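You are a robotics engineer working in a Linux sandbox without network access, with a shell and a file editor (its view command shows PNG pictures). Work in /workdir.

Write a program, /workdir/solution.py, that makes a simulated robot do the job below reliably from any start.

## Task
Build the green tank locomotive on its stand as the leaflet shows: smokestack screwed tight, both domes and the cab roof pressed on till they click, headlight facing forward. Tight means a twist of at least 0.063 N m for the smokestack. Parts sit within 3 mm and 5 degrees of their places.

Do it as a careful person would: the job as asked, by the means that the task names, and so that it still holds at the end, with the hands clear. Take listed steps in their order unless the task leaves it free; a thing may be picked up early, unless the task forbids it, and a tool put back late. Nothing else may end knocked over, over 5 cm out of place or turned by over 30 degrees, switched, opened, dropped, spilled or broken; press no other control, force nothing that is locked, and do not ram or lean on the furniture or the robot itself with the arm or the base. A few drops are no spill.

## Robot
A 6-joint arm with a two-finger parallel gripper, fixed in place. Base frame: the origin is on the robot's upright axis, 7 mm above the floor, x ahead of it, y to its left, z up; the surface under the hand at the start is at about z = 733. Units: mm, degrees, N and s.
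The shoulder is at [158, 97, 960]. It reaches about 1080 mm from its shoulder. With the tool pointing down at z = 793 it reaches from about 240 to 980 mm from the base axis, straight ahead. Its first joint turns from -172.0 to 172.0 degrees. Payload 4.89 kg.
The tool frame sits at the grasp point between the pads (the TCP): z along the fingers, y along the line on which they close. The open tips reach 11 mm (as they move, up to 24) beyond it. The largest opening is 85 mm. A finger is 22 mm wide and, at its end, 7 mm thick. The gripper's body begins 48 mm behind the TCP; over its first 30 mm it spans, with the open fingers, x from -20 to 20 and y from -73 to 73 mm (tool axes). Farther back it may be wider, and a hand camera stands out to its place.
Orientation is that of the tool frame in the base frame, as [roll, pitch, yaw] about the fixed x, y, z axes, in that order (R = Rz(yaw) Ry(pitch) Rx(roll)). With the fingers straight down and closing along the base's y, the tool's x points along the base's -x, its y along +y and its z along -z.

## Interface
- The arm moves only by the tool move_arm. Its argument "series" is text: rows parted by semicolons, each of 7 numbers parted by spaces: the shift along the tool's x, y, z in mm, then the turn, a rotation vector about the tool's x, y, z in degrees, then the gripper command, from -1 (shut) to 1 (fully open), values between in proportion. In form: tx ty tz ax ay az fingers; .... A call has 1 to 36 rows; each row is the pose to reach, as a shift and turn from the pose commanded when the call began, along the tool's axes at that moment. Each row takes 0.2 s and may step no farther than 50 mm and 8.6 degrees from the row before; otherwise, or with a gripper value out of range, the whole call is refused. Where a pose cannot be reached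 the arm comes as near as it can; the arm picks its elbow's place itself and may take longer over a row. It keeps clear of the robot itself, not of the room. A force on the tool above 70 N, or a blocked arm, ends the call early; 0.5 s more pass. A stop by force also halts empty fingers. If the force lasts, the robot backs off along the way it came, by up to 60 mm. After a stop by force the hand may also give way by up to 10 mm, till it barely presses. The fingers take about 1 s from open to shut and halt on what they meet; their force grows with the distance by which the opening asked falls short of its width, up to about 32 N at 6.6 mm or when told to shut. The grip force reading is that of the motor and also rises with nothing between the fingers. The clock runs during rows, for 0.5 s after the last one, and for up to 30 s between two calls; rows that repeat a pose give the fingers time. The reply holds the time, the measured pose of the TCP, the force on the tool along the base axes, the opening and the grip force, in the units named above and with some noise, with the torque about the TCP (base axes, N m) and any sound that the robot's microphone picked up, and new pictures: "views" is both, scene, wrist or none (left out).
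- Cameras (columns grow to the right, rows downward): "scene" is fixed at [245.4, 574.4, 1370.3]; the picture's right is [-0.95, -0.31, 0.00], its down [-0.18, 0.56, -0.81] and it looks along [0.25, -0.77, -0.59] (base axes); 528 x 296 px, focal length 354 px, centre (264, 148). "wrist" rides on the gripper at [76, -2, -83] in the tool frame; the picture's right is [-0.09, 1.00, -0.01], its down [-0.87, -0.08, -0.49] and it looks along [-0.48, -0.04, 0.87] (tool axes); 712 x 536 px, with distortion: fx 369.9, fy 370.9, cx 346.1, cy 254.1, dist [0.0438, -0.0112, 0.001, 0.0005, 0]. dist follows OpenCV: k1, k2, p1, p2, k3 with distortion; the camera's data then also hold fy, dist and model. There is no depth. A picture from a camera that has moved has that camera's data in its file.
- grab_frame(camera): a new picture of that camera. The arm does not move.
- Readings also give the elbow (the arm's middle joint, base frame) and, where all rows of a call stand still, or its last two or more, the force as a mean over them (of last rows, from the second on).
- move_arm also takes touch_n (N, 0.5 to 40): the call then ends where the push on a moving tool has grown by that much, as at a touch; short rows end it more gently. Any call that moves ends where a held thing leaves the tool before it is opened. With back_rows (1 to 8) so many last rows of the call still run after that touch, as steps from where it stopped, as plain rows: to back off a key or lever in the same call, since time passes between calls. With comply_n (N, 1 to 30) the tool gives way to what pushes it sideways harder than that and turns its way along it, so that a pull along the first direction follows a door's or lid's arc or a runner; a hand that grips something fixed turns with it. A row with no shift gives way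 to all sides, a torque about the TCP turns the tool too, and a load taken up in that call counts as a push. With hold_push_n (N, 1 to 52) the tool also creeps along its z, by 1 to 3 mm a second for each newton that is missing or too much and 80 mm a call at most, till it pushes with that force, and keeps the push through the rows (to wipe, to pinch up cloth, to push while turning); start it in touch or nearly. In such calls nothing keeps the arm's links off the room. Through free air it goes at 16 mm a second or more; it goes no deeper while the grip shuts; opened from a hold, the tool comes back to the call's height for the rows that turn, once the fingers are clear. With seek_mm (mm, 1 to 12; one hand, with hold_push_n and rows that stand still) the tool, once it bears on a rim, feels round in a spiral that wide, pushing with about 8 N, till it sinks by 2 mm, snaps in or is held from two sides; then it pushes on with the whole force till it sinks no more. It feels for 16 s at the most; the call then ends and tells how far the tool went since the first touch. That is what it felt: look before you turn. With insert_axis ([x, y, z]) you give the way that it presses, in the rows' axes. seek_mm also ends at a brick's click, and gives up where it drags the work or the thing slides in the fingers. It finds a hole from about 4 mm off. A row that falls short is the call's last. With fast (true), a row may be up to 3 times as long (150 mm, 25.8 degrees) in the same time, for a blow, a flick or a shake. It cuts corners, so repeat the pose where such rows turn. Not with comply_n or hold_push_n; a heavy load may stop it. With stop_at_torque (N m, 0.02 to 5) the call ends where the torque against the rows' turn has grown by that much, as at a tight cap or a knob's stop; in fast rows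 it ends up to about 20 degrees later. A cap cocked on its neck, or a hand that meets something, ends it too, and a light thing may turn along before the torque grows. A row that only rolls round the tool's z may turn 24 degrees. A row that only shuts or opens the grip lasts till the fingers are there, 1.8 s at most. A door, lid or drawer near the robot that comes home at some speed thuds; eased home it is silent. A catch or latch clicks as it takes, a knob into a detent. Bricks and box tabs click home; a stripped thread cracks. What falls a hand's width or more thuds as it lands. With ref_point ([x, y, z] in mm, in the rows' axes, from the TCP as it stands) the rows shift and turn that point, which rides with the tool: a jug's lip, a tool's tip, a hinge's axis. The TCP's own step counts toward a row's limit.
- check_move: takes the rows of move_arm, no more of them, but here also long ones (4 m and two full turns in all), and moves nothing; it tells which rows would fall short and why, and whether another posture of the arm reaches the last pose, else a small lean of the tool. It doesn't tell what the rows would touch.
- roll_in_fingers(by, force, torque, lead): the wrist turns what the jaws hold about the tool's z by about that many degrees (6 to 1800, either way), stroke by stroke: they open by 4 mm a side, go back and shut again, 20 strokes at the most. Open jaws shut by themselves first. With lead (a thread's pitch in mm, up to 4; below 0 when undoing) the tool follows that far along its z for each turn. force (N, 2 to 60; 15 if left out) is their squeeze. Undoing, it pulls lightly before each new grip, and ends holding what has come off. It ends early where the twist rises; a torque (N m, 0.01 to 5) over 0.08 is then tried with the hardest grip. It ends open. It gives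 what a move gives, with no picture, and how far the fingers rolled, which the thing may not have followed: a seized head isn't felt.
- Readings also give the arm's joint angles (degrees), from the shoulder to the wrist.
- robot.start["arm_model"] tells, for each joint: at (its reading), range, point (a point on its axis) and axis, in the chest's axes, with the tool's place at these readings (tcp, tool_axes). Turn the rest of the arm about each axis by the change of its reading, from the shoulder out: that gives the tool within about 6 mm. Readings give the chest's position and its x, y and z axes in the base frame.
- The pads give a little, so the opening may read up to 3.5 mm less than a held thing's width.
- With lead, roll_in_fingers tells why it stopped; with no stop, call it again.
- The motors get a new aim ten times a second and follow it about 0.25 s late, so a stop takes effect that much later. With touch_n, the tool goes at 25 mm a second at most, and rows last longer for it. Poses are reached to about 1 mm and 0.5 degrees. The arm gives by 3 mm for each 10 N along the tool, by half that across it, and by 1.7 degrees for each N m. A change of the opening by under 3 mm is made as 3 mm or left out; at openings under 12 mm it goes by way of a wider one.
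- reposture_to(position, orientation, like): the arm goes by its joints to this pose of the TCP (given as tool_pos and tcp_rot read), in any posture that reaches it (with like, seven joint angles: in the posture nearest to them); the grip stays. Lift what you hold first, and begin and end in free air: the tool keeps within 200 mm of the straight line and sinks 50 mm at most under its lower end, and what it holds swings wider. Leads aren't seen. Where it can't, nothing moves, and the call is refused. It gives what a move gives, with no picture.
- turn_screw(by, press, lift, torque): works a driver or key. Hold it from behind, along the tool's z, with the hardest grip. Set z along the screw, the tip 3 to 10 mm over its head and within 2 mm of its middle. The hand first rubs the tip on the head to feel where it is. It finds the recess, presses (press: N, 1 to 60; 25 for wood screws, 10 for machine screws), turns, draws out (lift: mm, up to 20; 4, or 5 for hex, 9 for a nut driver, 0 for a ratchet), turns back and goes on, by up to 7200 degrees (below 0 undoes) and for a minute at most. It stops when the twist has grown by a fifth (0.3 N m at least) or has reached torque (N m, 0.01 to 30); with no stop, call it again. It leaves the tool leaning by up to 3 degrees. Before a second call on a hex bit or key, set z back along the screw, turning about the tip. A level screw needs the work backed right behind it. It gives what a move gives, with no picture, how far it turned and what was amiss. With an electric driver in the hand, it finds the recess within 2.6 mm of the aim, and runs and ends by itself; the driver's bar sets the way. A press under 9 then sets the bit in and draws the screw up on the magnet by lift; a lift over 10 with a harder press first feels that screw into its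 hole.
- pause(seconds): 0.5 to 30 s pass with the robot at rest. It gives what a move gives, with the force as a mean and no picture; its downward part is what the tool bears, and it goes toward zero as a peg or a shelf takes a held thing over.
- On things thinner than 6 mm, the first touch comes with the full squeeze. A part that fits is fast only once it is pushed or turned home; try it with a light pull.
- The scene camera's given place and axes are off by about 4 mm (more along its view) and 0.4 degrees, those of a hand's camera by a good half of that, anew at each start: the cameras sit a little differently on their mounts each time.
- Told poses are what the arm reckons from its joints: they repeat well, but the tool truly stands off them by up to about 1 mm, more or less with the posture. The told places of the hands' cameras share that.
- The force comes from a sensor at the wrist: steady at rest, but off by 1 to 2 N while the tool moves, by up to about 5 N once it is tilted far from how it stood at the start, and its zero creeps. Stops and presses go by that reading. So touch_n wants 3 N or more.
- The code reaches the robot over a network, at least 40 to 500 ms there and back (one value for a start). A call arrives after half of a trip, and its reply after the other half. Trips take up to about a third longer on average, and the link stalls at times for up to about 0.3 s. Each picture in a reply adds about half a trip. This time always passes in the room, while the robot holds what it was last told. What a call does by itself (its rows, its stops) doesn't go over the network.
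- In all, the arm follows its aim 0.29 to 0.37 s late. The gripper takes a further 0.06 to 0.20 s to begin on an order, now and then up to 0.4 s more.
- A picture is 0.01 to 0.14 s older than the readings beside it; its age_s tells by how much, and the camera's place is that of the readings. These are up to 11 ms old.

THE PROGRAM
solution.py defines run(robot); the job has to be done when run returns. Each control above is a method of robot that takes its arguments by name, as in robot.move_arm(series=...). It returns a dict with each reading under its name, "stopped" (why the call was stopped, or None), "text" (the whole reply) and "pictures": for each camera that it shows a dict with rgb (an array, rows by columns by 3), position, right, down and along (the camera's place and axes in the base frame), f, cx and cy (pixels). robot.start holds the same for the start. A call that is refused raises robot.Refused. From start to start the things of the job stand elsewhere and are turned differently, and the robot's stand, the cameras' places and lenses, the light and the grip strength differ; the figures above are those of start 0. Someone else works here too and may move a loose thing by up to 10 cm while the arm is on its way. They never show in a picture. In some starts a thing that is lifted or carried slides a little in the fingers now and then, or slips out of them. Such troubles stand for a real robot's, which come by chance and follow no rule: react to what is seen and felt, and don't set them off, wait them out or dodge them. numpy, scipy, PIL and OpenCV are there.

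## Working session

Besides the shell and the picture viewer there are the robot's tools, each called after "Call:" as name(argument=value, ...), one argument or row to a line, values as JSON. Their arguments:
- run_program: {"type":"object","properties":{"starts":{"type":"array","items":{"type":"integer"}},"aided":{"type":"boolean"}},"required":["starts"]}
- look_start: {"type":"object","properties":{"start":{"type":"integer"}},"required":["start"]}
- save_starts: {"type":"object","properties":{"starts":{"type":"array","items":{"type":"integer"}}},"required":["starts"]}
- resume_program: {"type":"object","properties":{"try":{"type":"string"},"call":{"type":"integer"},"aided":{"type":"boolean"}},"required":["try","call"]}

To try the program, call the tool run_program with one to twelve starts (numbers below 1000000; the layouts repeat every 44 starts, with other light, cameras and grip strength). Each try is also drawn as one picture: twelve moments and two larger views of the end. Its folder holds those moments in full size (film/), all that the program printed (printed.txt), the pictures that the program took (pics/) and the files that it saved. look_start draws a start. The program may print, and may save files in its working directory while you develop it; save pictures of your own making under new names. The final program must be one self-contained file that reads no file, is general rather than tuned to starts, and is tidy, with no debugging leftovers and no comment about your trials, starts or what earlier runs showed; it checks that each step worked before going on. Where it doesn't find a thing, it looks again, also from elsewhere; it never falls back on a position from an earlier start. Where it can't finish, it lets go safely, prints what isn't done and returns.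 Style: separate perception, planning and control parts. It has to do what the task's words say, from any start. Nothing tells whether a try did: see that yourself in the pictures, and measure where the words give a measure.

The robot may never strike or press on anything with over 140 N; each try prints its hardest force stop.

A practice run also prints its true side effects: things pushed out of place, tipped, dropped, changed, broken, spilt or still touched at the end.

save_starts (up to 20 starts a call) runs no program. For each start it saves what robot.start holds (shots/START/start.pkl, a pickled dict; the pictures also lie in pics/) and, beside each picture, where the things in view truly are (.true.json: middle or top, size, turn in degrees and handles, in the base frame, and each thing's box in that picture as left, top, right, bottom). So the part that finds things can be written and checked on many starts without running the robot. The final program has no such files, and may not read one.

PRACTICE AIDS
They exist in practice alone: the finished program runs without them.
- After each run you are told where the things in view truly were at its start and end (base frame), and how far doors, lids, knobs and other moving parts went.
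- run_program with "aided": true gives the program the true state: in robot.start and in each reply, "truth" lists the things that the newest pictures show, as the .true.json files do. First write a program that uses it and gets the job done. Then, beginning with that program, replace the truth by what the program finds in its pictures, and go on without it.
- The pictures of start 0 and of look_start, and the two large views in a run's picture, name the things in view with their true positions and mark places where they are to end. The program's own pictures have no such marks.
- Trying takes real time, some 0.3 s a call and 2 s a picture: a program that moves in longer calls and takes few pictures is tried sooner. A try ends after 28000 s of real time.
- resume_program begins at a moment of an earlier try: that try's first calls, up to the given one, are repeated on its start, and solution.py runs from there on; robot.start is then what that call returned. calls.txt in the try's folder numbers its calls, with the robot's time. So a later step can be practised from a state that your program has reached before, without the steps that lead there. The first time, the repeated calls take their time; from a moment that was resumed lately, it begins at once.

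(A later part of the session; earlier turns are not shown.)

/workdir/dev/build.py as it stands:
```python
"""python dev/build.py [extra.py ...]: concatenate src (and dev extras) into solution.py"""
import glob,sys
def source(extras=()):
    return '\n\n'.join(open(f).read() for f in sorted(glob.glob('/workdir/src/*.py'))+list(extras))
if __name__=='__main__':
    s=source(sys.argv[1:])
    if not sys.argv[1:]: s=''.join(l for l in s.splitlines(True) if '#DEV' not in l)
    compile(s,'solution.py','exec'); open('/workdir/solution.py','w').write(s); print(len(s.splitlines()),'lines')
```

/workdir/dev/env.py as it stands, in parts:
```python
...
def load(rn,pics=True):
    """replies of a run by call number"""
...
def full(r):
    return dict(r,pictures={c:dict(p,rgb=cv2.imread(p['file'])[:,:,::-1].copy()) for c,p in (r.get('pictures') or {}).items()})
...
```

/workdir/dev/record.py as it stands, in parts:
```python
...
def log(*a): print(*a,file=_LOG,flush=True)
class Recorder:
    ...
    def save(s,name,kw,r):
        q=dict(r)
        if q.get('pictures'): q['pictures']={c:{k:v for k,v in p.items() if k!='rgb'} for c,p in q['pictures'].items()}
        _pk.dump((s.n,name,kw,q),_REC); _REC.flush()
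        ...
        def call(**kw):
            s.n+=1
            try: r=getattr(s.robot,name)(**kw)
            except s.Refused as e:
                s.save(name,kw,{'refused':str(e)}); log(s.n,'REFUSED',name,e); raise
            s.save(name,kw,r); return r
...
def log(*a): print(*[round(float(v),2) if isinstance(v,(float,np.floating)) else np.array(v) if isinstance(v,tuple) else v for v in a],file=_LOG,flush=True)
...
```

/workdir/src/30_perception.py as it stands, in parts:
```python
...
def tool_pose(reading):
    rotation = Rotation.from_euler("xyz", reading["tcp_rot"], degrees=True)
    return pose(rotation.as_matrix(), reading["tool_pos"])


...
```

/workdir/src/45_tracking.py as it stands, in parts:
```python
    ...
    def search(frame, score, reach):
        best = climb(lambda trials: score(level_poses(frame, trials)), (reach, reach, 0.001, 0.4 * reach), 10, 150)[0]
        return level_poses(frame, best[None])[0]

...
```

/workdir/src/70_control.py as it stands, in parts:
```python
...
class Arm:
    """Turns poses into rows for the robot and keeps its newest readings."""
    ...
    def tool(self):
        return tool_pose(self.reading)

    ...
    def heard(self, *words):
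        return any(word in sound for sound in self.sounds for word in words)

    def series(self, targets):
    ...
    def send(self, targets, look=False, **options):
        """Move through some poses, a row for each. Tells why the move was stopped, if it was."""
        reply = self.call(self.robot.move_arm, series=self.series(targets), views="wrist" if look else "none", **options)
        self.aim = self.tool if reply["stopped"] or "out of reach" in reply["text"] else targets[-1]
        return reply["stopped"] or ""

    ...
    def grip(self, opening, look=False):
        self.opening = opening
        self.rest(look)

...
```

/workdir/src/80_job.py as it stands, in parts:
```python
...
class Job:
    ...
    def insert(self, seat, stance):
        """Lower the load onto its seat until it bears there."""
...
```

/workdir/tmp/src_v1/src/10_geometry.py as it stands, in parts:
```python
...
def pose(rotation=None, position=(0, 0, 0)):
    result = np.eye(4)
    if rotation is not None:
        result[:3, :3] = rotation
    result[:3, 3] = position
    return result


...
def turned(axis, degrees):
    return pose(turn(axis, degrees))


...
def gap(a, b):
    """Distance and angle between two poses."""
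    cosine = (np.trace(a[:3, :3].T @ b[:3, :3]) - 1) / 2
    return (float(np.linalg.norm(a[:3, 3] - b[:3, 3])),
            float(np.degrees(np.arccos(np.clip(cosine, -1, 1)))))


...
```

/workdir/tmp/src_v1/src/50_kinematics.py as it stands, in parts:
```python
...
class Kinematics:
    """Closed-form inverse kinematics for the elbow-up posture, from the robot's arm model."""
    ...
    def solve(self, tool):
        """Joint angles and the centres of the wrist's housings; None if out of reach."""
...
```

```bash
cd /workdir && cat > dev/exp_roll.py <<'E'
def _run(robot):
    arm=Arm(robot,None); arm.opening=arm.width
    def tr():
        r=robot.move_arm(series=arm.series([arm.aim]),views='wrist'); log('   ',[(o['name'],o.get('centre'),o.get('turn',o.get('yaw'))) for o in r.get('truth',[]) if o['name'] in('smokestack','locomotive frame stand')])
    tr()
    home=arm.aim
    for stroke in range(5):
        arm.grip(7.4); log('grip',arm.width,arm.reading['ft_torque'],arm.force, arm.reading['joint angles'][-1])
        arm.send([arm.aim]*5,hold_push_n=10); log('push',arm.force,arm.reading['ft_torque'],arm.tool[2,3]-home[2,3],arm.reading['stopped'])
        if stroke==0: log(arm.reading['text'])
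        arm.aim=arm.tool
        big=0
        for k in range(10):
            a=arm.aim
            s=arm.send([a@turned(Z,2.0*j) for j in range(1,6)],hold_push_n=10,stop_at_torque=0.08); arm.aim=arm.tool
            log(' turn',gap(home,arm.tool),arm.force,arm.reading['ft_torque'],arm.tool[2,3]-home[2,3],s,arm.sounds[-1], arm.reading['time_s'])
            if s or arm.reading['ft_torque'][2]>0.11: big=1; break
        arm.grip(24); log('open',arm.reading['ft_torque']); tr(); 
        arm.send([home@turned(Z,v) for v in np.linspace(gap(home,arm.aim)[1],0,7)]+[home])
        if big: break
E
python dev/build.py dev/record.py dev/exp_roll.py
```

```text
2431 lines
```

Call:
resume_program(
  try="022_start9",
  call=308,
  aided=true,
)

```text
start 9: the program ran to its end; ended at 978 s after 28 calls; force stops 0; side effects: the hand isn't clear of tank loco boiler; picture: runs/023_start9/film.png
truly, at the start (base frame, mm): red driving wheelset middle [536.0, -173.0, 763.0], turned 8.0 degrees; red driving wheelset middle [800.0, -126.0, 763.0], turned 134.0 degrees; red driving wheelset middle [669.0, -211.0, 763.0], turned 139.0 degrees; can motor middle [853.0, -94.0, 766.0], turned -46.0 degrees; cylinder block middle [787.0, -66.0, 759.0], turned -7.0 degrees; running board middle [531.0, -301.0, 760.0], turned 53.0 degrees; side tank middle [406.0, -337.0, 762.0], turned 75.0 degrees; side tank middle [658.0, -454.0, 762.0], turned -31.0 degrees; green boiler middle [435.0, -476.0, 771.0], turned -3.0 degrees; green cab middle [371.0, -614.0, 771.0], turned -153.0 degrees; coal bunker middle [627.0, -528.0, 753.0], turned 148.0 degrees; red headlight middle [456.0, -301.0, 756.0], turned -59.0 degrees; cab roof middle [379.0, -532.0, 756.0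], turned -118.0 degrees; smokestack middle [575.0, -151.0, 756.0], turned -174.0 degrees; brass steam dome middle [431.0, -355.0, 758.0], turned 132.0 degrees; locomotive frame stand middle [615.0, -362.0, 777.0], turned -131.0 degrees
truly, at the end (base frame, mm): running board middle [616.0, -362.0, 794.0], turned -132.0 degrees; side tank middle [598.0, -349.0, 811.0], turned 47.0 degrees; side tank middle [631.0, -379.0, 811.0], turned -130.0 degrees; green boiler middle [632.0, -344.0, 820.0], turned -131.0 degrees; green cab middle [579.0, -403.0, 820.0], turned -132.0 degrees; cab roof middle [379.0, -532.0, 756.0], turned -118.0 degrees; smokestack middle [656.0, -317.0, 846.0], turned 31.0 degrees; brass steam dome middle [431.0, -355.0, 758.0], turned 132.0 degrees; locomotive frame stand middle [616.0, -363.0, 777.0], turned -132.0 degrees; tank locomotive kit board middle [579.0, -331.0, 747.0], turned -131.0 degrees; tank locomotive leaflet middle [852.0, -487.0, 873.0], turned -138.0 degrees
```

```bash
cd /workdir && cut -c1-230 runs/023_start9/log.txt
```

```text
    [('smokestack', [656.0, -317.0, 846.0], -171.0), ('locomotive frame stand', [615.0, -362.0, 777.0], -132.0)]
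grip 15.1 [-0.06, 0.0, -0.01] [0.2 0.5 0.3] 65.4
push [-1.3  1.4  9.1] [0.01, 0.1, -0.02] 0.0 None
time_s: 929.2
tool_pos: [656.2, -316.2, 867.5]
tcp_rot: [179.6, 1.0, 75.4]
ft_force: [-1.3, 1.4, 9.1]
mean force: [-1.27, 1.49, 8.78]
ft_torque: [0.01, 0.1, -0.02]
width: 15.1
finger_force: 70.5
joint angles: [-39.1, 32.5, 0.0, 90.0, 123.2, 90.8, 65.5]
elbow: [242.0, -138.9, 1317.9]
joints allow a turn about the tool's z of: [110.0, -240.0]
chest position: [-0.2, 0.1, 960.2]
chest axes: [[1.0, 0.0, 0.0002], [0.0, 1.0, -0.0001], [-0.0002, 0.0001, 1.0]]
 turn [0.51 9.9 ] [-1.1  1.2 11.3] [0.02, 0.09, -0.01] -0.1   931.1
 turn [ 0.57 19.7 ] [-0.4  0.8 11. ] [-0.12, 0.14, -0.01] -0.1   933.1
 turn [ 0.51 29.5 ] [-0.5  1.1 10.7] [0.03, 0.12, -0.01] -0.1   935.0
 turn [ 0.51 39.8 ] [-0.4  0.7 11.5] [0.09, 0.14, -0.01] -0.1   937.0
 turn [ 0.57 49.6 ] [-0.6  0.7 10.7] [0.06, 0.08, -0.01] -0.1   938.9
 turn [ 0.55 59.8 ] [-0.4  0.7  8.6] [0.04, 0.08, 0.0] -0.1   940.8
 turn [ 0.59 69.6 ] [-0.5  0.5  9.3] [0.05, 0.04, 0.0] -0.1   942.8
 turn [ 0.83 79.8 ] [0.2 0.3 8.7] [0.1, 0.21, -0.03] 0.1   944.9
 turn [ 0.73 89.61] [-1.5  0.6 10.8] [0.14, 0.16, -0.01] 0.0   946.9
 turn [ 1.09 99.6 ] [-0.8  0.7 10.7] [0.05, 0.08, 0.0] -0.1   948.8
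open [-0.05, 0.06, -0.02]
    [('smokestack', [656.0, -317.0, 846.0], 89.0), ('locomotive frame stand', [615.0, -363.0, 777.0], -132.0)]
grip 14.8 [0.0, 0.01, -0.02] [0.1 0.1 0.3] 66.2
push [-1.8  1.3 10.3] [0.13, 0.18, -0.03] -4.8 None
 turn [ 4.81 10.1 ] [-1.3  1.5  8.1] [0.03, 0.17, -0.02] -4.8   960.9
 turn [ 4.83 20.1 ] [-0.2  0.1 10.5] [-0.04, 0.22, 0.0] -4.8   962.8
 turn [ 4.81 30.3 ] [-0.6  1.2  8.4] [0.07, 0.24, -0.01] -4.8   964.8
 turn [ 4.82 40.2 ] [-0.1 -0.3 10.5] [-0.03, 0.18, -0.01] -4.8   966.8
 turn [ 4.8 50. ] [-1.6 -0.8  9.9] [0.07, 0.2, 0.0] -4.8   968.7
 turn [ 4.81 60.1 ] [ 0.7 -0.7  9.9] [-0.01, 0.12, 0.05] -4.8   970.7
 turn [ 4.71 61.31] [0.3 0.4 1.3] [0.01, 0.02, -0.04] -4.7 stopped in row 3: the torque grew by the amount asked; the commanded pose is now the measured one  971.9
open [-0.03, 0.05, -0.02]
    [('smokestack', [656.0, -317.0, 846.0], 31.0), ('locomotive frame stand', [616.0, -363.0, 777.0], -132.0)]
END 28 793.65
```

```bash
cd /workdir && cat > dev/exp_roll.py <<'E'
def _run(robot):
    arm=Arm(robot,None); arm.opening=arm.width
    def tr():
        r=robot.move_arm(series=arm.series([arm.aim]),views='wrist'); log('   ',[(o['name'],o.get('centre'),o.get('turn',o.get('yaw'))) for o in r.get('truth',[]) if o['name'] in('smokestack','locomotive frame stand')])
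    def twist(torque,push=10):
        home,opening=arm.aim,arm.opening
        arm.grip(7.4); log('grip',arm.width,arm.reading['ft_torque'],arm.force)
        s=arm.send([home]*4+[home@turned(Z,0.7*j) for j in range(1,32)],hold_push_n=push,stop_at_torque=torque)
        log(' twist',torque,gap(home,arm.tool),arm.force,arm.reading['ft_torque'],arm.tool[2,3]-home[2,3],s,arm.sounds[-1], arm.reading['time_s'])
        arm.grip(opening); arm.aim=arm.tool; log('open',arm.reading['ft_torque'],arm.tool[2,3]-home[2,3]); arm.send([home]*2); tr()
        return s
    tr()
    for k in range(3):
        r=arm.call(robot.roll_in_fingers,by=240,force=5,torque=0.04,lead=0.8); arm.opening=arm.width; arm.aim=arm.tool
        log('roll',r['time_s'],r['fingers rolled'],r['strokes'],r['stopped'],r['tool_pos'],r['ft_torque']); tr()
        if twist(0.1): break
    for t in (0.15,0.25,0.4):
        twist(t,20)
        if arm.heard('crack'): break
E
python dev/build.py dev/record.py dev/exp_roll.py
```

```text
2430 lines
```

Call:
resume_program(
  try="022_start9",
  call=308,
  aided=true,
)

```text
start 9: the program ran to its end; ended at 993 s after 23 calls; force stops 0; side effects: the hand isn't clear of tank loco boiler; picture: runs/024_start9/film.png
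truly, at the start (base frame, mm): red driving wheelset middle [536.0, -173.0, 763.0], turned 8.0 degrees; red driving wheelset middle [800.0, -126.0, 763.0], turned 134.0 degrees; red driving wheelset middle [669.0, -211.0, 763.0], turned 139.0 degrees; can motor middle [853.0, -94.0, 766.0], turned -46.0 degrees; cylinder block middle [787.0, -66.0, 759.0], turned -7.0 degrees; running board middle [531.0, -301.0, 760.0], turned 53.0 degrees; side tank middle [406.0, -337.0, 762.0], turned 75.0 degrees; side tank middle [658.0, -454.0, 762.0], turned -31.0 degrees; green boiler middle [435.0, -476.0, 771.0], turned -3.0 degrees; green cab middle [371.0, -614.0, 771.0], turned -153.0 degrees; coal bunker middle [627.0, -528.0, 753.0], turned 148.0 degrees; red headlight middle [456.0, -301.0, 756.0], turned -59.0 degrees; cab roof middle [379.0, -532.0, 756.0], turned -118.0 degrees; smokestack middle [575.0, -151.0, 756.0], turned -174.0 degrees; brass steam dome middle [431.0, -355.0, 758.0], turned 132.0 degrees; locomotive frame stand middle [615.0, -362.0, 777.0], turned -131.0 degrees
truly, at the end (base frame, mm): cylinder block middle [661.0, -312.0, 784.0], turned -133.0 degrees; running board middle [614.0, -362.0, 794.0], turned -133.0 degrees; side tank middle [597.0, -347.0, 811.0], turned 45.0 degrees; side tank middle [629.0, -378.0, 811.0], turned -132.0 degrees; green boiler middle [631.0, -344.0, 820.0], turned -134.0 degrees; green cab middle [577.0, -401.0, 820.0], turned -134.0 degrees; coal bunker middle [558.0, -422.0, 811.0], turned -133.0 degrees; cab roof middle [379.0, -532.0, 756.0], turned -118.0 degrees; smokestack middle [656.0, -318.0, 846.0], turned -35.0 degrees; locomotive frame stand middle [614.0, -362.0, 777.0], turned -133.0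 degrees; tank locomotive kit board middle [579.0, -331.0, 747.0], turned -131.0 degrees; tank locomotive leaflet middle [852.0, -487.0, 873.0], turned -138.0 degrees
```

```bash
cd /workdir && cut -c1-230 runs/024_start9/log.txt
```

```text
    [('smokestack', [656.0, -317.0, 846.0], -171.0), ('locomotive frame stand', [615.0, -362.0, 777.0], -132.0)]
roll 951.8 185.0 4 the twist at the wrist rose to the torque asked for [655.1, -315.9, 868.5] [-0.09, 0.05, -0.02]
    [('smokestack', [655.0, -317.0, 846.0], -25.0), ('locomotive frame stand', [614.0, -361.0, 777.0], -133.0)]
grip 15.1 [-0.07, 0.05, -0.02] [0.4 0.4 0.4]
 twist 0.1 [0.95 6.31] [0.2 0.3 1.5] [0.02, 0.11, -0.04] -0.1 stopped in row 15: the torque grew by the amount asked; the commanded pose is now the measured one  960.2
open [-0.01, 0.04, -0.02] 0.0
    [('smokestack', [656.0, -317.0, 846.0], -31.0), ('locomotive frame stand', [614.0, -361.0, 777.0], -133.0)]
grip 15.1 [-0.07, 0.02, -0.02] [0.5 0.6 0.1]
 twist 0.15 [0.81 5.3 ] [0.5 0.7 1.3] [-0.1, 0.03, 0.03] -0.1 stopped in row 15: the torque grew by the amount asked; the commanded pose is now the measured one  970.8
open [-0.07, 0.05, -0.02] -0.1
    [('smokestack', [656.0, -317.0, 846.0], -35.0), ('locomotive frame stand', [614.0, -362.0, 777.0], -133.0)]
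grip 14.8 [-0.02, 0.04, -0.02] [0.2 0.3 0.3]
 twist 0.25 [1.17 1.05] [0.3 0.2 0.6] [-0.06, 0.01, 0.06] -0.1 stopped in row 8: the torque grew by the amount asked; the commanded pose is now the measured one  979.7
open [-0.05, 0.05, -0.01] -0.1
    [('smokestack', [656.0, -317.0, 846.0], -35.0), ('locomotive frame stand', [614.0, -362.0, 777.0], -133.0)]
grip 14.8 [-0.05, -0.03, -0.01] [0.  0.4 0.1]
 twist 0.4 [0.9  1.43] [-0.2  0.4  1.7] [-0.03, -0.01, 0.09] 0.0 stopped in row 9: the torque grew by the amount asked; the commanded pose is now the measured one  988.9
open [-0.03, -0.03, -0.02] 0.0
    [('smokestack', [656.0, -318.0, 846.0], -35.0), ('locomotive frame stand', [614.0, -362.0, 777.0], -133.0)]
END 23 133.65
```

```bash
cd /workdir && cat dev/env.py; python - <<'E'
import pickle,sys,collections
sys.path.insert(0,'dev')
from env import *
f=open('/workdir/runs/022_start8/rec.pkl','rb'); last=None; n0=0
try:
    while 1:
        n,name,kw,q=pickle.load(f)
        if name=='start': print({k:v for k,v in q.items() if k not in('pictures','text')})
        if name=='check_move' and 'short' in q.get('text',''):
            n0+=1
            row=np.array(list(map(float,kw['series'].split(';')[-1].split())))
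            T=tool_pose(last)@pose(Rotation.from_rotvec(row[3:6],degrees=True).as_matrix(),row[:3])
            if n0%9==1: print(n,T[:3,3].round(),T[:3,2].round(2),T[:3,0].round(2),len(kw['series'].split(';')),q['text'][:330])
        if 'tool_pos' in q: last=q
except EOFError: pass
print(n0)
E
```

```text
import os; os.environ['OMP_NUM_THREADS']=os.environ['OPENBLAS_NUM_THREADS']='1'
import glob,pickle,json,time,sys
for _f in sorted(glob.glob('/workdir/src/*.py')): exec(compile(open(_f).read(),_f,'exec'))
cv2.setNumThreads(1); np.set_printoptions(precision=2,suppress=True,linewidth=170)
NAMES={'red driving wheelset':WHEELSET,'can motor':MOTOR,'cylinder block':CYLINDERS,'running board':RUNNING_BOARD,'side tank':TANK,'green boiler':BOILER,'green cab':CAB,'coal bunker':BUNKER,'red headlight':HEADLIGHT,'cab roof':ROOF,'smokestack':STACK,'green sand dome':SAND_DOME,'brass steam dome':STEAM_DOME}
def draw(view,pairs,zoom=None,n=300,others=()):
    im=(255*(view.rgb[:,:,::-1]/255)**0.75).astype(np.uint8); A=np.array([[1.,0,0],[0,1,0]])
    if zoom is not None:
        p=view.pixels(carry(zoom[1],zoom[0].corners)); c=(p.min(0)+p.max(0))/2; z=n/((p.max(0)-p.min(0)).max()*1.25+16)
        A=np.array([[z,0,n/2-c[0]*z],[0,z,n/2-c[1]*z]]); im=cv2.warpAffine(im,A,(n,n),flags=cv2.INTER_CUBIC)
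    im=np.ascontiguousarray(im)
    for b,f in pairs:
        o=Outline(view,b,f,3,[q for q in others if q[1] is not f])
        if len(o.points):
            for p,w in zip(o.pixels@A[:,:2].T+A[:,2],o.residuals(f,1)[3]): cv2.circle(im,tuple((p*8).astype(int)),5,(255,255,0) if w>0.25 else (0,0,255),-1,cv2.LINE_AA,3)
    return im
def sheet(L,cols,name='a'):
    L=list(L)+[L[0]*0]*(-len(L)%cols); cv2.imwrite(f'/workdir/tmp/{name}.jpg',np.vstack([np.hstack(L[i:i+cols]) for i in range(0,len(L),cols)]))
def load(rn,pics=True):
    """replies of a run by call number"""
    files={c:iter(sorted(glob.glob(f'/workdir/runs/{rn}/pics/*_{c}.png'),key=lambda p:int(p.split('/')[-1].split('_')[0]))) for c in('scene','wrist')}
    R={}; f=open(f'/workdir/runs/{rn}/rec.pkl','rb')
    while True:
        try: n,name,kw,r=pickle.load(f)
        except Exception: break
        r['call']=name; r['kw']=kw; r['n']=n; r['run']=rn; R[n]=r
        for c,p in (r.get('pictures') or {}).items(): p['file']=next(files[c],None)
    return R
def full(r):
    return dict(r,pictures={c:dict(p,rgb=cv2.imread(p['file'])[:,:,::-1].copy()) for c,p in (r.get('pictures') or {}).items()})
def survey_of(st):
    rn=f'009_start{st}'; R=load(rn); tags=pickle.load(open(f'/workdir/runs/{rn}/tags.pkl','rb'))
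    F,s,C,LF=pickle.load(open('/workdir/tmp/sites.pkl','rb'))[rn]
    site=Site(F,s,Thing(Body([box(PAPER, LEAFLET_HALF, (-LEAFLET_HEIGHT, 0), (-4, 0))], spacing=8),LF,slack=4))
    V=[View(full(R[n]),correction=C) for n in tags]
    T={}
    for n in list(tags)[:8]:
        for o in R[n]['truth']:
            if o['name'] in NAMES: T[o['name'],tuple(o['centre'])]=o
    return site,V[:8],V[8:],list(T.values())
STARTS=(12,2,6,1,16,0,19,22,4,5)
def site_of(rn):
    """re-run the site part of a run's start"""
    R=load(rn); fn=f'/workdir/tmp/site_{rn}.pkl'; P=[n for n in R if n and R[n].get('pictures')][:14]
    if not os.path.exists(fn):
        V=[View(full(R[n])) for n in P]; B=find_board([View(full(R[0]),c) for c in('scene','wrist')]); B,s=fit_board(B,V[:8]); F=find_stand(B,s,V[:8]); L=find_leaflet(B,s,V[:8])
        F,s,C,_=calibrate(F,s,V[8:]+V[:8]); pickle.dump((F,s,C,L.frame),open(fn,'wb'))
    F,s,C,LF=pickle.load(open(fn,'rb'))
    site=Site(F,s,Thing(Body([box(PAPER, LEAFLET_HALF, (-LEAFLET_HEIGHT, 0), (-4, 0))], spacing=8),LF,slack=4))
    return site,R,(lambda n:View(full(R[n]),correction=C)),P
log=print
def shot(*a,**k): pass
KINDS={k.name:k for k in LARGEST_FIRST}; SEATS={s.name:s for s in LEAFLET}
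def state(rn,n):
    """site as known at the last step begun before call n"""
    k=max(k for k in (int(f.split('_')[-1][:-4]) for f in glob.glob(f'/workdir/runs/{rn}/state_*.pkl')) if k<=n); d=pickle.load(open(f'/workdir/runs/{rn}/state_{k}.pkl','rb'))
    s=Site(d.get('B',d['F']),d['scale'],Thing(Body([box(PAPER, LEAFLET_HALF, (-LEAFLET_HEIGHT, 0), (-4, 0))], spacing=8),d['L'],slack=4)); s.mat,s.wood=d['mat'],d['wood']; s.stand.frame=d['F']
    s.loose=[Thing(s.bodies[KINDS[n]],f,KINDS[n],1.5,m) for n,f,m in d['loose']]; s.built={SEATS[n]:Thing(s.bodies[SEATS[n].kind],f,SEATS[n].kind) for n,f in d['built']}
    s.C=d['C']; s.d=d
    return s
{'stopped': None, 'time_s': 0.0, 'tool_pos': [431.0, -260.9, 1069.1], 'tcp_rot': [-180.0, 0.0, -180.0], 'ft_force': [0.0, 0.0, 0.0], 'ft_torque': [0.0, 0.0, 0.0], 'width': 85.1, 'finger_force': 0.0, 'joint angles': [-52.3, -7.1, 0.0, 107.5, 100.4, 90.0, -52.4], 'elbow': [32.9, 45.9, 1382.1], 'chest position': [0.0, -0.1, 959.8], 'chest axes': [[1.0, 0.0, 0.0], [0.0, 1.0, 0.0], [0.0, 0.0, 1.0]], 'arm_model': {'at': [-52.33, -7.09, 0.0, 107.48, 100.36, 89.97, -52.38], 'range': [[-170.0, 170.0], [-95.0, 112.0], [0.0, 0.0], [2.0, 164.0], [-66.0, 273.0], [-170.0, 170.0], [-175.0, 175.0]], 'point': [[60.0, 0.0, 0.0], [169.2, 84.3, 0.0], [169.2, 84.3, 0.0], [33.5, 45.8, 421.8], [269.1, -259.4, 351.1], [369.6, -181.8, 351.1], [430.8, -260.9, 251.0]], 'axis': [[0.0, 0.0, 1.0], [0.7916, 0.6111, 0.0], [0.0, 0.0, 0.0], [0.7916, 0.6111, 0.0], [-0.7916, -0.6111, 0.0], [-0.6111, 0.7916, 0.0004], [0.0002, 0.0007, -1.0]], 'slides': [False, False, False, False, False, False, False], 'tcp': [430.8, -260.8, 109.0], 'tool_axes': [[-1.0, -0.0008, -0.0002], [-0.0008, 1.0, 0.0007], [0.0002, 0.0007, -1.0]]}}
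407 [  83. -392.  843.] [ 0.22  0.03 -0.98] [-0.97 -0.13 -0.22] 20 would fall short: row 17, 18, 19, 20 (row 17: the arm would meet the robot's body; short by 12.0 mm and 4.0 degrees; no clear posture reaches the last pose from here; it does with the tool turned by [-2.0, 15.0, 0.0] degrees about the base axes)
416 [  86. -400.  843.] [ 0.21 -0.06 -0.98] [-0.93  0.29 -0.22] 17 would fall short: row 14, 15, 16, 17 (row 14: the arm would meet the robot's body; short by 10.0 mm and 3.0 degrees; no clear posture reaches the last pose from here; it does with the tool turned by [4.0, 14.0, 0.0] degrees about the base axes)
436 [  81. -391.  957.] [-0.03  0.   -1.  ] [-0.99  0.12  0.03] 15 would fall short: row 13, 14, 15 (row 13: the arm would meet the robot's body; short by 1.0 mm and 4.0 degrees; no clear posture reaches the last pose from here; it does with the tool turned by [-15.0, 2.0, 0.0] degrees about the base axes)
447 [  78. -386.  844.] [ 0.19  0.12 -0.98] [-0.82 -0.53 -0.22] 11 would fall short: row 2, 3, 4, 5, 6, 7, 8, 9, 10, 11 (row 2: the arm would meet the robot's body; short by 3.0 mm and 2.0 degrees; no clear posture reaches the last pose from here; it does with the tool turned by [3.0, 15.0, 2.0] degrees about the base axes)
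456 [  59. -398.  846.] [ 0.39  0.25 -0.89] [-0.74 -0.48 -0.47] 11 would fall short: row 2, 3, 4, 5, 6, 7, 8, 9, 10, 11 (row 2: the arm would meet the robot's body; short by 13.0 mm and 8.0 degrees; no clear posture reaches the last pose from here; it does with the tool turned by [2.0, 14.0, 5.0] degrees about the base axes)
467 [  78. -419.  844.] [ 0.07 -0.2  -0.98] [-0.3   0.93 -0.22] 16 would fall short: row 4, 5, 6, 7, 8, 9, 10, 11, 12, 13, 14, 15, 16 (row 4: the arm would meet the robot's body; short by 3.0 mm and 6.0 degrees; no clear posture reaches the last pose from here; it does with the tool turned by [-5.0, 14.0, -3.0] degrees about the base axes)
485 [  77. -389.  977.] [-0.02  0.   -1.  ] [-0.99  0.12  0.02] 15 would fall short: row 7, 8, 9, 10, 11, 12, 13, 14, 15 (row 7: the arm would meet the robot's body; short by 1.0 mm and 4.0 degrees; no clear posture reaches the last pose from here; it does with the tool turned by [-9.0, 12.0, 0.0] degrees about the base axes)
496 [  78. -397.  862.] [ 0.21 -0.06 -0.98] [-0.93  0.29 -0.22] 5 would fall short: row 1, 2, 3, 4, 5 (row 1: the arm would meet the robot's body; short by 18.0 mm and 4.0 degrees; no clear posture reaches the last pose from here; it does with the tool turned by [4.0, 14.0, 0.0] degrees about the base axes)
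505 [  64. -394.  846.] [ 0.44 -0.14 -0.89] [-0.85  0.26 -0.46] 6 would fall short: row 1, 2, 3, 4, 5, 6 (row 1: the arm would meet the robot's body; short by 20.0 mm and 6.0 degrees; no clear posture reaches the last pose from here; it does with the tool turned by [24.0, 15.0, 10.0] degrees about the base axes)
525 [  77. -389.  977.] [-0.03  0.   -1.  ] [-0.99  0.12  0.03] 15 would fall short: row 7, 8, 9, 10, 11, 12, 13, 14, 15 (row 7: the arm would meet the robot's body; short by 1.0 mm and 3.0 degrees; no clear posture reaches the last pose from here; it does with the tool turned by [-9.0, 12.0, 0.0] degrees about the base axes)
536 [  75. -394.  862.] [ 0.22  0.03 -0.98] [-0.97 -0.14 -0.22] 8 would fall short: row 1, 2, 3, 4, 5, 6, 7, 8 (row 1: the arm would meet the robot's body; short by 4.0 mm and 2.0 degrees; no clear posture reaches the last pose from here; it does with the tool turned by [-2.0, 15.0, 0.0] degrees about the base axes)
545 [  61. -397.  846.] [ 0.46  0.07 -0.89] [-0.88 -0.12 -0.46] 9 would fall short: row 1, 2, 3, 4, 5, 6, 7, 8, 9 (row 1: the arm would meet the robot's body; short by 10.0 mm and 4.0 degrees; no clear posture reaches the last pose from here; it does with the tool turned by [16.0, 24.0, 10.0] degrees about the base axes)
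567 [  70. -389.  862.] [ 0.18  0.12 -0.98] [-0.82 -0.53 -0.22] 8 would fall short: row 1, 2, 3, 4, 5, 6, 7, 8 (row 1: the arm would meet the robot's body; short by 14.0 mm and 6.0 degrees; no clear posture reaches the last pose from here; it does with the tool turned by [3.0, 15.0, 2.0] degrees about the base axes)
578 [  70. -422.  844.] [-0.03 -0.21 -0.98] [ 0.12  0.97 -0.22] 19 would fall short: row 7, 8, 9, 10, 11, 12, 13, 14, 15, 16, 17, 18, 19 (row 7: the arm would meet the robot's body; short by 3.0 mm and 7.0 degrees; no clear posture reaches the last pose from here; it does with the tool turned by [2.0, 15.0, -3.0] degrees about the base axes)
589 [  60. -400.  819.] [-0.   -0.01 -1.  ] [ 0.91 -0.41  0.  ] 13 would fall short: row 1, 2, 3, 4, 5, 6, 7, 8, 9, 10, 11, 12, 13 (row 1: the arm would meet the robot's body; short by 2.0 mm and 6.0 degrees; no clear posture reaches the last pose from here; it does with the tool turned by [14.0, -6.0, 0.0] degrees about the base axes)
605 [  74. -385.  957.] [-0.02 -0.01 -1.  ] [-0.95 -0.31  0.02] 18 would fall short: row 7, 8, 9, 10, 11, 12, 13, 14, 15, 16, 17, 18 (row 7: the arm would meet the robot's body; short by 2.0 mm and 7.0 degrees; no clear posture reaches the last pose from here; it does with the tool turned by [-13.0, 7.0, 0.0] degrees about the base axes)
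616 [  83. -392.  844.] [ 0.22  0.03 -0.98] [-0.97 -0.13 -0.22] 8 would fall short: row 2, 3, 4, 5, 6, 7, 8 (row 2: the arm would meet the robot's body; short by 20.0 mm and 7.0 degrees; no clear posture reaches the last pose from here; it does with the tool turned by [-2.0, 15.0, 0.0] degrees about the base axes)
629 [  60. -400.  819.] [-0. -0. -1.] [ 0.9  -0.43  0.  ] 10 would fall short: row 6, 7, 8, 9, 10 (row 6: the arm would meet the robot's body; short by 5.0 mm and 9.0 degrees; no clear posture reaches the last pose from here; it does with the tool turned by [14.0, -6.0, 0.0] degrees about the base axes)
645 [  74. -385.  957.] [-0.03 -0.01 -1.  ] [-0.95 -0.31  0.03] 18 would fall short: row 7, 8, 9, 10, 11, 12, 13, 14, 15, 16, 17, 18 (row 7: the arm would meet the robot's body; short by 2.0 mm and 8.0 degrees; no clear posture reaches the last pose from here; it does with the tool turned by [-13.0, 7.0, 0.0] degrees about the base axes)
656 [  78. -387.  844.] [ 0.18  0.12 -0.98] [-0.82 -0.53 -0.22] 11 would fall short: row 2, 3, 4, 5, 6, 7, 8, 9, 10, 11 (row 2: the arm would meet the robot's body; short by 4.0 mm and 3.0 degrees; no clear posture reaches the last pose from here; it does with the tool turned by [3.0, 15.0, 2.0] degrees about the base axes)
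669 [  60. -400.  819.] [ 0. -0. -1.] [ 0.91 -0.42  0.  ] 13 would fall short: row 2, 3, 4, 5, 6, 7, 8, 9, 10, 11, 12, 13 (row 2: the arm would meet the robot's body; short by 3.0 mm and 8.0 degrees; no clear posture reaches the last pose from here; it does with the tool turned by [14.0, -6.0, 0.0] degrees about the base axes)
687 [  84. -392.  844.] [ 0.22  0.03 -0.98] [-0.97 -0.13 -0.22] 5 would fall short: row 1, 2, 3, 4, 5 (row 1: the arm would meet the robot's body; short by 31.0 mm and 6.0 degrees; no clear posture reaches the last pose from here; it does with the tool turned by [-2.0, 15.0, 0.0] degrees about the base axes)
698 [  72. -414.  862.] [-0.02 -0.22 -0.98] [ 0.12  0.97 -0.22] 19 would fall short: row 7, 8, 9, 10, 11, 12, 13, 14, 15, 16, 17, 18, 19 (row 7: the arm would meet the robot's body; short by 3.0 mm and 8.0 degrees; no clear posture reaches the last pose from here; it does with the tool turned by [2.0, 15.0, -3.0] degrees about the base axes)
716 [  81. -391.  957.] [-0.03  0.   -1.  ] [-0.99  0.12  0.03] 15 would fall short: row 12, 13, 14, 15 (row 12: the arm would meet the robot's body; short by 2.0 mm and 6.0 degrees; no clear posture reaches the last pose from here; it does with the tool turned by [-15.0, 2.0, 0.0] degrees about the base axes)
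727 [  86. -401.  844.] [ 0.21 -0.07 -0.98] [-0.93  0.28 -0.22] 5 would fall short: row 1, 2, 3, 4, 5 (row 1: the arm would meet the robot's body; short by 19.0 mm and 3.0 degrees; no clear posture reaches the last pose from here; it does with the tool turned by [4.0, 14.0, 0.0] degrees about the base axes)
736 [  84. -410.  844.] [ 0.16 -0.15 -0.98] [-0.72  0.65 -0.22] 5 would fall short: row 1, 2, 3, 4, 5 (row 1: the arm would meet the robot's body; short by 18.0 mm and 3.0 degrees; no clear posture reaches the last pose from here; it does with the tool turned by [-1.0, 15.0, -2.0] degrees about the base axes)
756 [  81. -391.  957.] [-0.03  0.   -1.  ] [-0.99  0.12  0.03] 15 would fall short: row 12, 13, 14, 15 (row 12: the arm would meet the robot's body; short by 1.0 mm and 4.0 degrees; no clear posture reaches the last pose from here; it does with the tool turned by [-15.0, 2.0, 0.0] degrees about the base axes)
767 [  83. -392.  844.] [ 0.22  0.03 -0.98] [-0.97 -0.14 -0.22] 8 would fall short: row 2, 3, 4, 5, 6, 7, 8 (row 2: the arm would meet the robot's body; short by 20.0 mm and 7.0 degrees; no clear posture reaches the last pose from here; it does with the tool turned by [-2.0, 15.0, 0.0] degrees about the base axes)
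776 [  86. -401.  844.] [ 0.21 -0.06 -0.98] [-0.93  0.28 -0.22] 5 would fall short: row 1, 2, 3, 4, 5 (row 1: the arm would meet the robot's body; short by 19.0 mm and 3.0 degrees; no clear posture reaches the last pose from here; it does with the tool turned by [4.0, 14.0, 0.0] degrees about the base axes)
261
```

View /workdir/runs/022_start8/film.png

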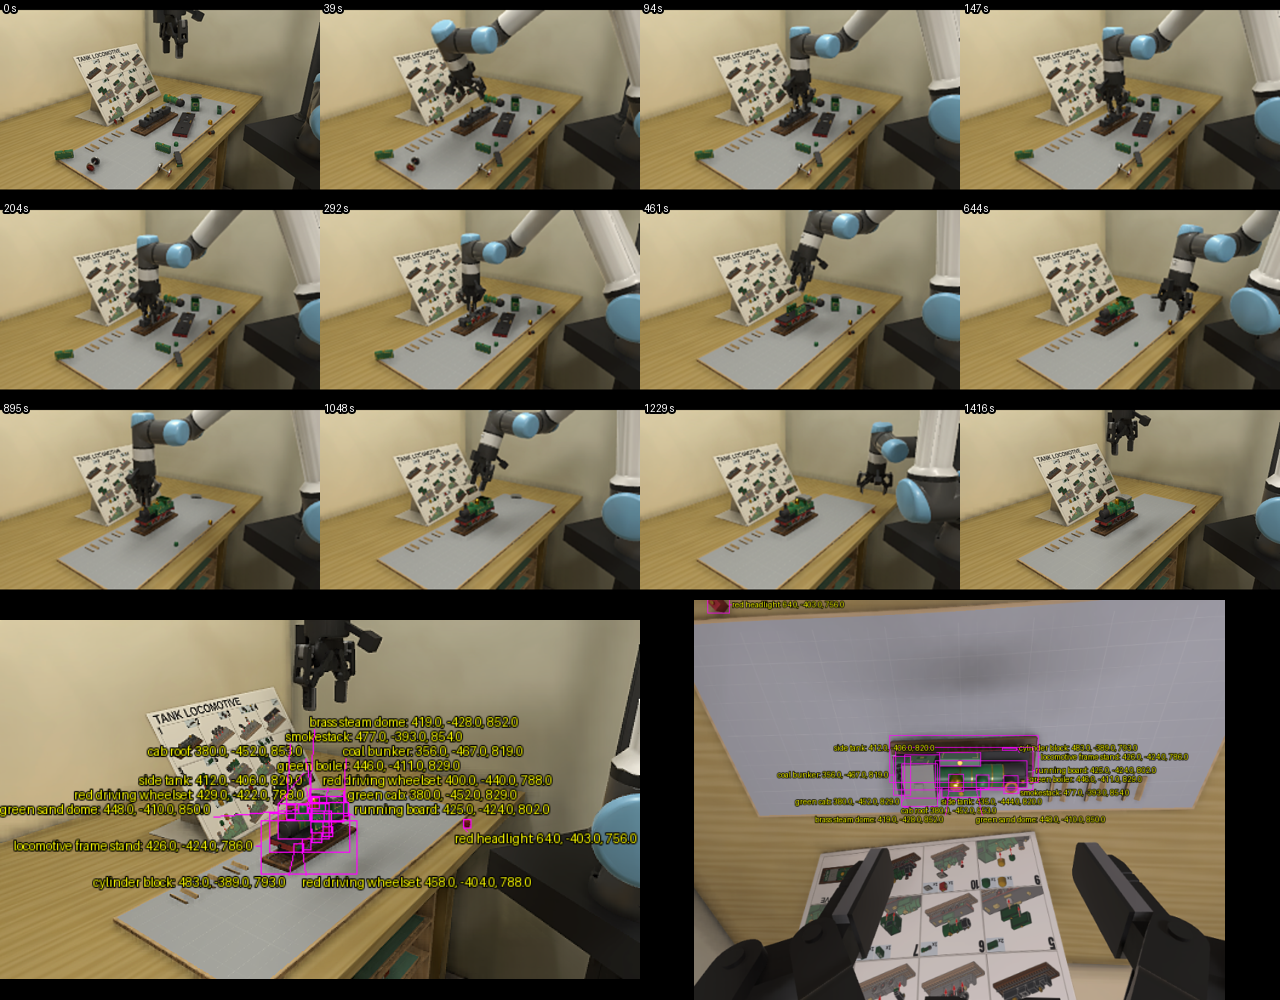

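```bash
cd /workdir && cat > dev/t16.py <<'E'
import sys,re; sys.path.insert(0,'dev')
from env import *
D=[]; why={}
for fn in sorted(glob.glob('/workdir/runs/0[12]*/rec.pkl')):
    rn=fn.split('/')[3]; R=load(rn)
    if 'arm_model' not in R[0]: continue
    K=Kinematics(R[0]); last=R[0]
    for n,q in R.items():
        if q['call']=='check_move' and 'text' in q:
            m=re.search(r'\(row (\d+): ([^;]*);',q['text']); first=int(m[1]) if m else 99
            if m: why.setdefault((rn,m[2]),[]).append(n)
            for k,row in enumerate(q['kw']['series'].split(';')[:first]):
                row=np.array(list(map(float,row.split())))
                T=tool_pose(last)@pose(Rotation.from_rotvec(row[3:6],degrees=True).as_matrix(),row[:3]); s=K.solve(T)
                if s: D.append((*s[0],k+1==first,*s[1].ravel(),*T[:3,3]))
        if 'tool_pos' in q: last=q
print({k:len(v) for k,v in why.items()})
D=np.array(D); np.save('tmp/D.npy',D); bad=D[:,7]>0
im=np.full((800,1400,3),255,np.uint8)
def plot(x,y,ox,oy,w=680,h=380,t=''):
    for m,c in((~bad,(180,180,180)),(bad,(0,0,255))):
        for a,b in zip(x[m],y[m]): cv2.circle(im,(int(ox+w*(a-x.min())/np.ptp(x)),int(oy+h-h*(b-y.min())/np.ptp(y))),1,c,-1)
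    cv2.putText(im,f'{t} x {x.min():.0f}..{x.max():.0f} y {y.min():.0f}..{y.max():.0f}',(ox,oy+12),0,0.5,(255,0,0))
plot(D[:,0],D[:,1],10,10,t='j1 j2'); plot(D[:,0],D[:,3],710,10,t='j1 elbow'); plot(D[:,14],D[:,15],10,410,t='forearm end xy'); plot(D[:,14],D[:,16],710,410,t='forearm end xz')
cv2.imwrite('tmp/a.png',im); print(D[bad][::12].round())
E
python dev/t16.py
```

```text
{('017_start3', "the arm would meet the robot's body"): 3, ('017_start8', "the arm would meet the robot's body"): 15, ('021_start3', "the arm would meet the robot's body"): 3, ('022_start8', "the arm would meet the robot's body"): 261}
[[-109.   26.    0.  125.  121.   35.   57.    1.   37. -480.  952.   65. -398. 1001.  -55. -357. 1001.  246. -479.  830.]
 [-108.  -13.    0.  125.  104.   92.   -8.    1.   76. -389. 1213.  107. -294. 1227.  -14. -256. 1227.   81. -354.  974.]
 [-110.   -1.    0.  135.  130.   80. -109.    1.   58. -396. 1103.   92. -302. 1110.  -27. -258. 1110.  104. -395.  866.]
 [-107.    5.    0.  141.  156.   93.   29.    1.   84. -381. 1078.  112. -287. 1060.   -9. -250. 1060.   60. -419.  840.]
 [-107.   -7.    0.  128.  119.   89.  -89.    1.   77. -405. 1175.  106. -309. 1180.  -16. -272. 1180.   83. -396.  934.]
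 [-106.    2.    0.  142.  149.   90.  -87.    1.   93. -370. 1080.  120. -275. 1070.   -2. -239. 1070.   85. -394.  839.]
 [-106.  -10.    0.  128.  117.   91.  -88.    1.   85. -395. 1199.  113. -299. 1199.   -9. -263. 1199.   80. -394.  957.]
 [-108.   -8.    0.  130.  122.   87.  -81.    1.   71. -396. 1172.  102. -301. 1172.  -18. -262. 1172.   82. -398.  930.]
 [-108.    6.    0.  139.  149.   93.   73.    1.   74. -395. 1070.  105. -300. 1063.  -16. -261. 1063.   57. -407.  829.]
 [-108.   -7.    0.  130.  121.   87.  -88.    1.   71. -402. 1164.  101. -307. 1168.  -19. -268. 1168.   84. -398.  922.]
 [-108.   -8.    0.  128.  118.   88.  -82.    1.   70. -404. 1184.  101. -309. 1188.  -20. -270. 1188.   81. -399.  942.]
 [-108.   -8.    0.  131.  121.   88. -106.    1.   71. -395. 1167.  102. -300. 1169.  -18. -260. 1169.   82. -392.  925.]
 [-106.    1.    0.  142.  147.   89. -110.    1.   92. -369. 1080.  120. -273. 1073.   -2. -237. 1073.   90. -386.  839.]
 [-107.   -8.    0.  126.  117.   91.  -53.    1.   76. -408. 1199.  105. -312. 1200.  -17. -275. 1200.   74. -405.  957.]
 [-108.   -8.    0.  131.  125.   87.  -73.    1.   75. -394. 1166.  106. -299. 1165.  -15. -261. 1165.   84. -402.  925.]
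 [-107.  -10.    0.  125.  115.   91.  -59.    1.   79. -404. 1210.  108. -309. 1211.  -14. -272. 1211.   76. -402.  968.]
 [-107.   -7.    0.  128.  119.   89.  -89.    1.   78. -405. 1175.  107. -309. 1179.  -15. -272. 1179.   83. -396.  933.]
 [-107.   -9.    0.  129.  118.   90. -106.    1.   78. -397. 1182.  108. -302. 1184.  -14. -264. 1184.   81. -391.  940.]
 [-106.    2.    0.  142.  150.   90.  -87.    1.   93. -369. 1080.  120. -273. 1069.   -2. -238. 1069.   85. -393.  839.]
 [-106.  -10.    0.  128.  117.   91.  -88.    1.   85. -395. 1199.  113. -299. 1199.   -9. -264. 1199.   80. -394.  957.]
 [-108.   -8.    0.  130.  122.   87.  -81.    1.   70. -395. 1171.  102. -300. 1172.  -19. -261. 1172.   82. -398.  930.]
 [-108.    6.    0.  138.  149.   93.   73.    1.   75. -395. 1071.  105. -300. 1063.  -16. -262. 1063.   57. -408.  830.]
 [-108.   -7.    0.  130.  121.   87.  -89.    1.   71. -401. 1164.  102. -306. 1167.  -19. -267. 1167.   83. -397.  922.]
 [-108.   -8.    0.  128.  118.   88.  -82.    1.   70. -403. 1184.  101. -308. 1188.  -20. -269. 1188.   81. -398.  942.]]
```

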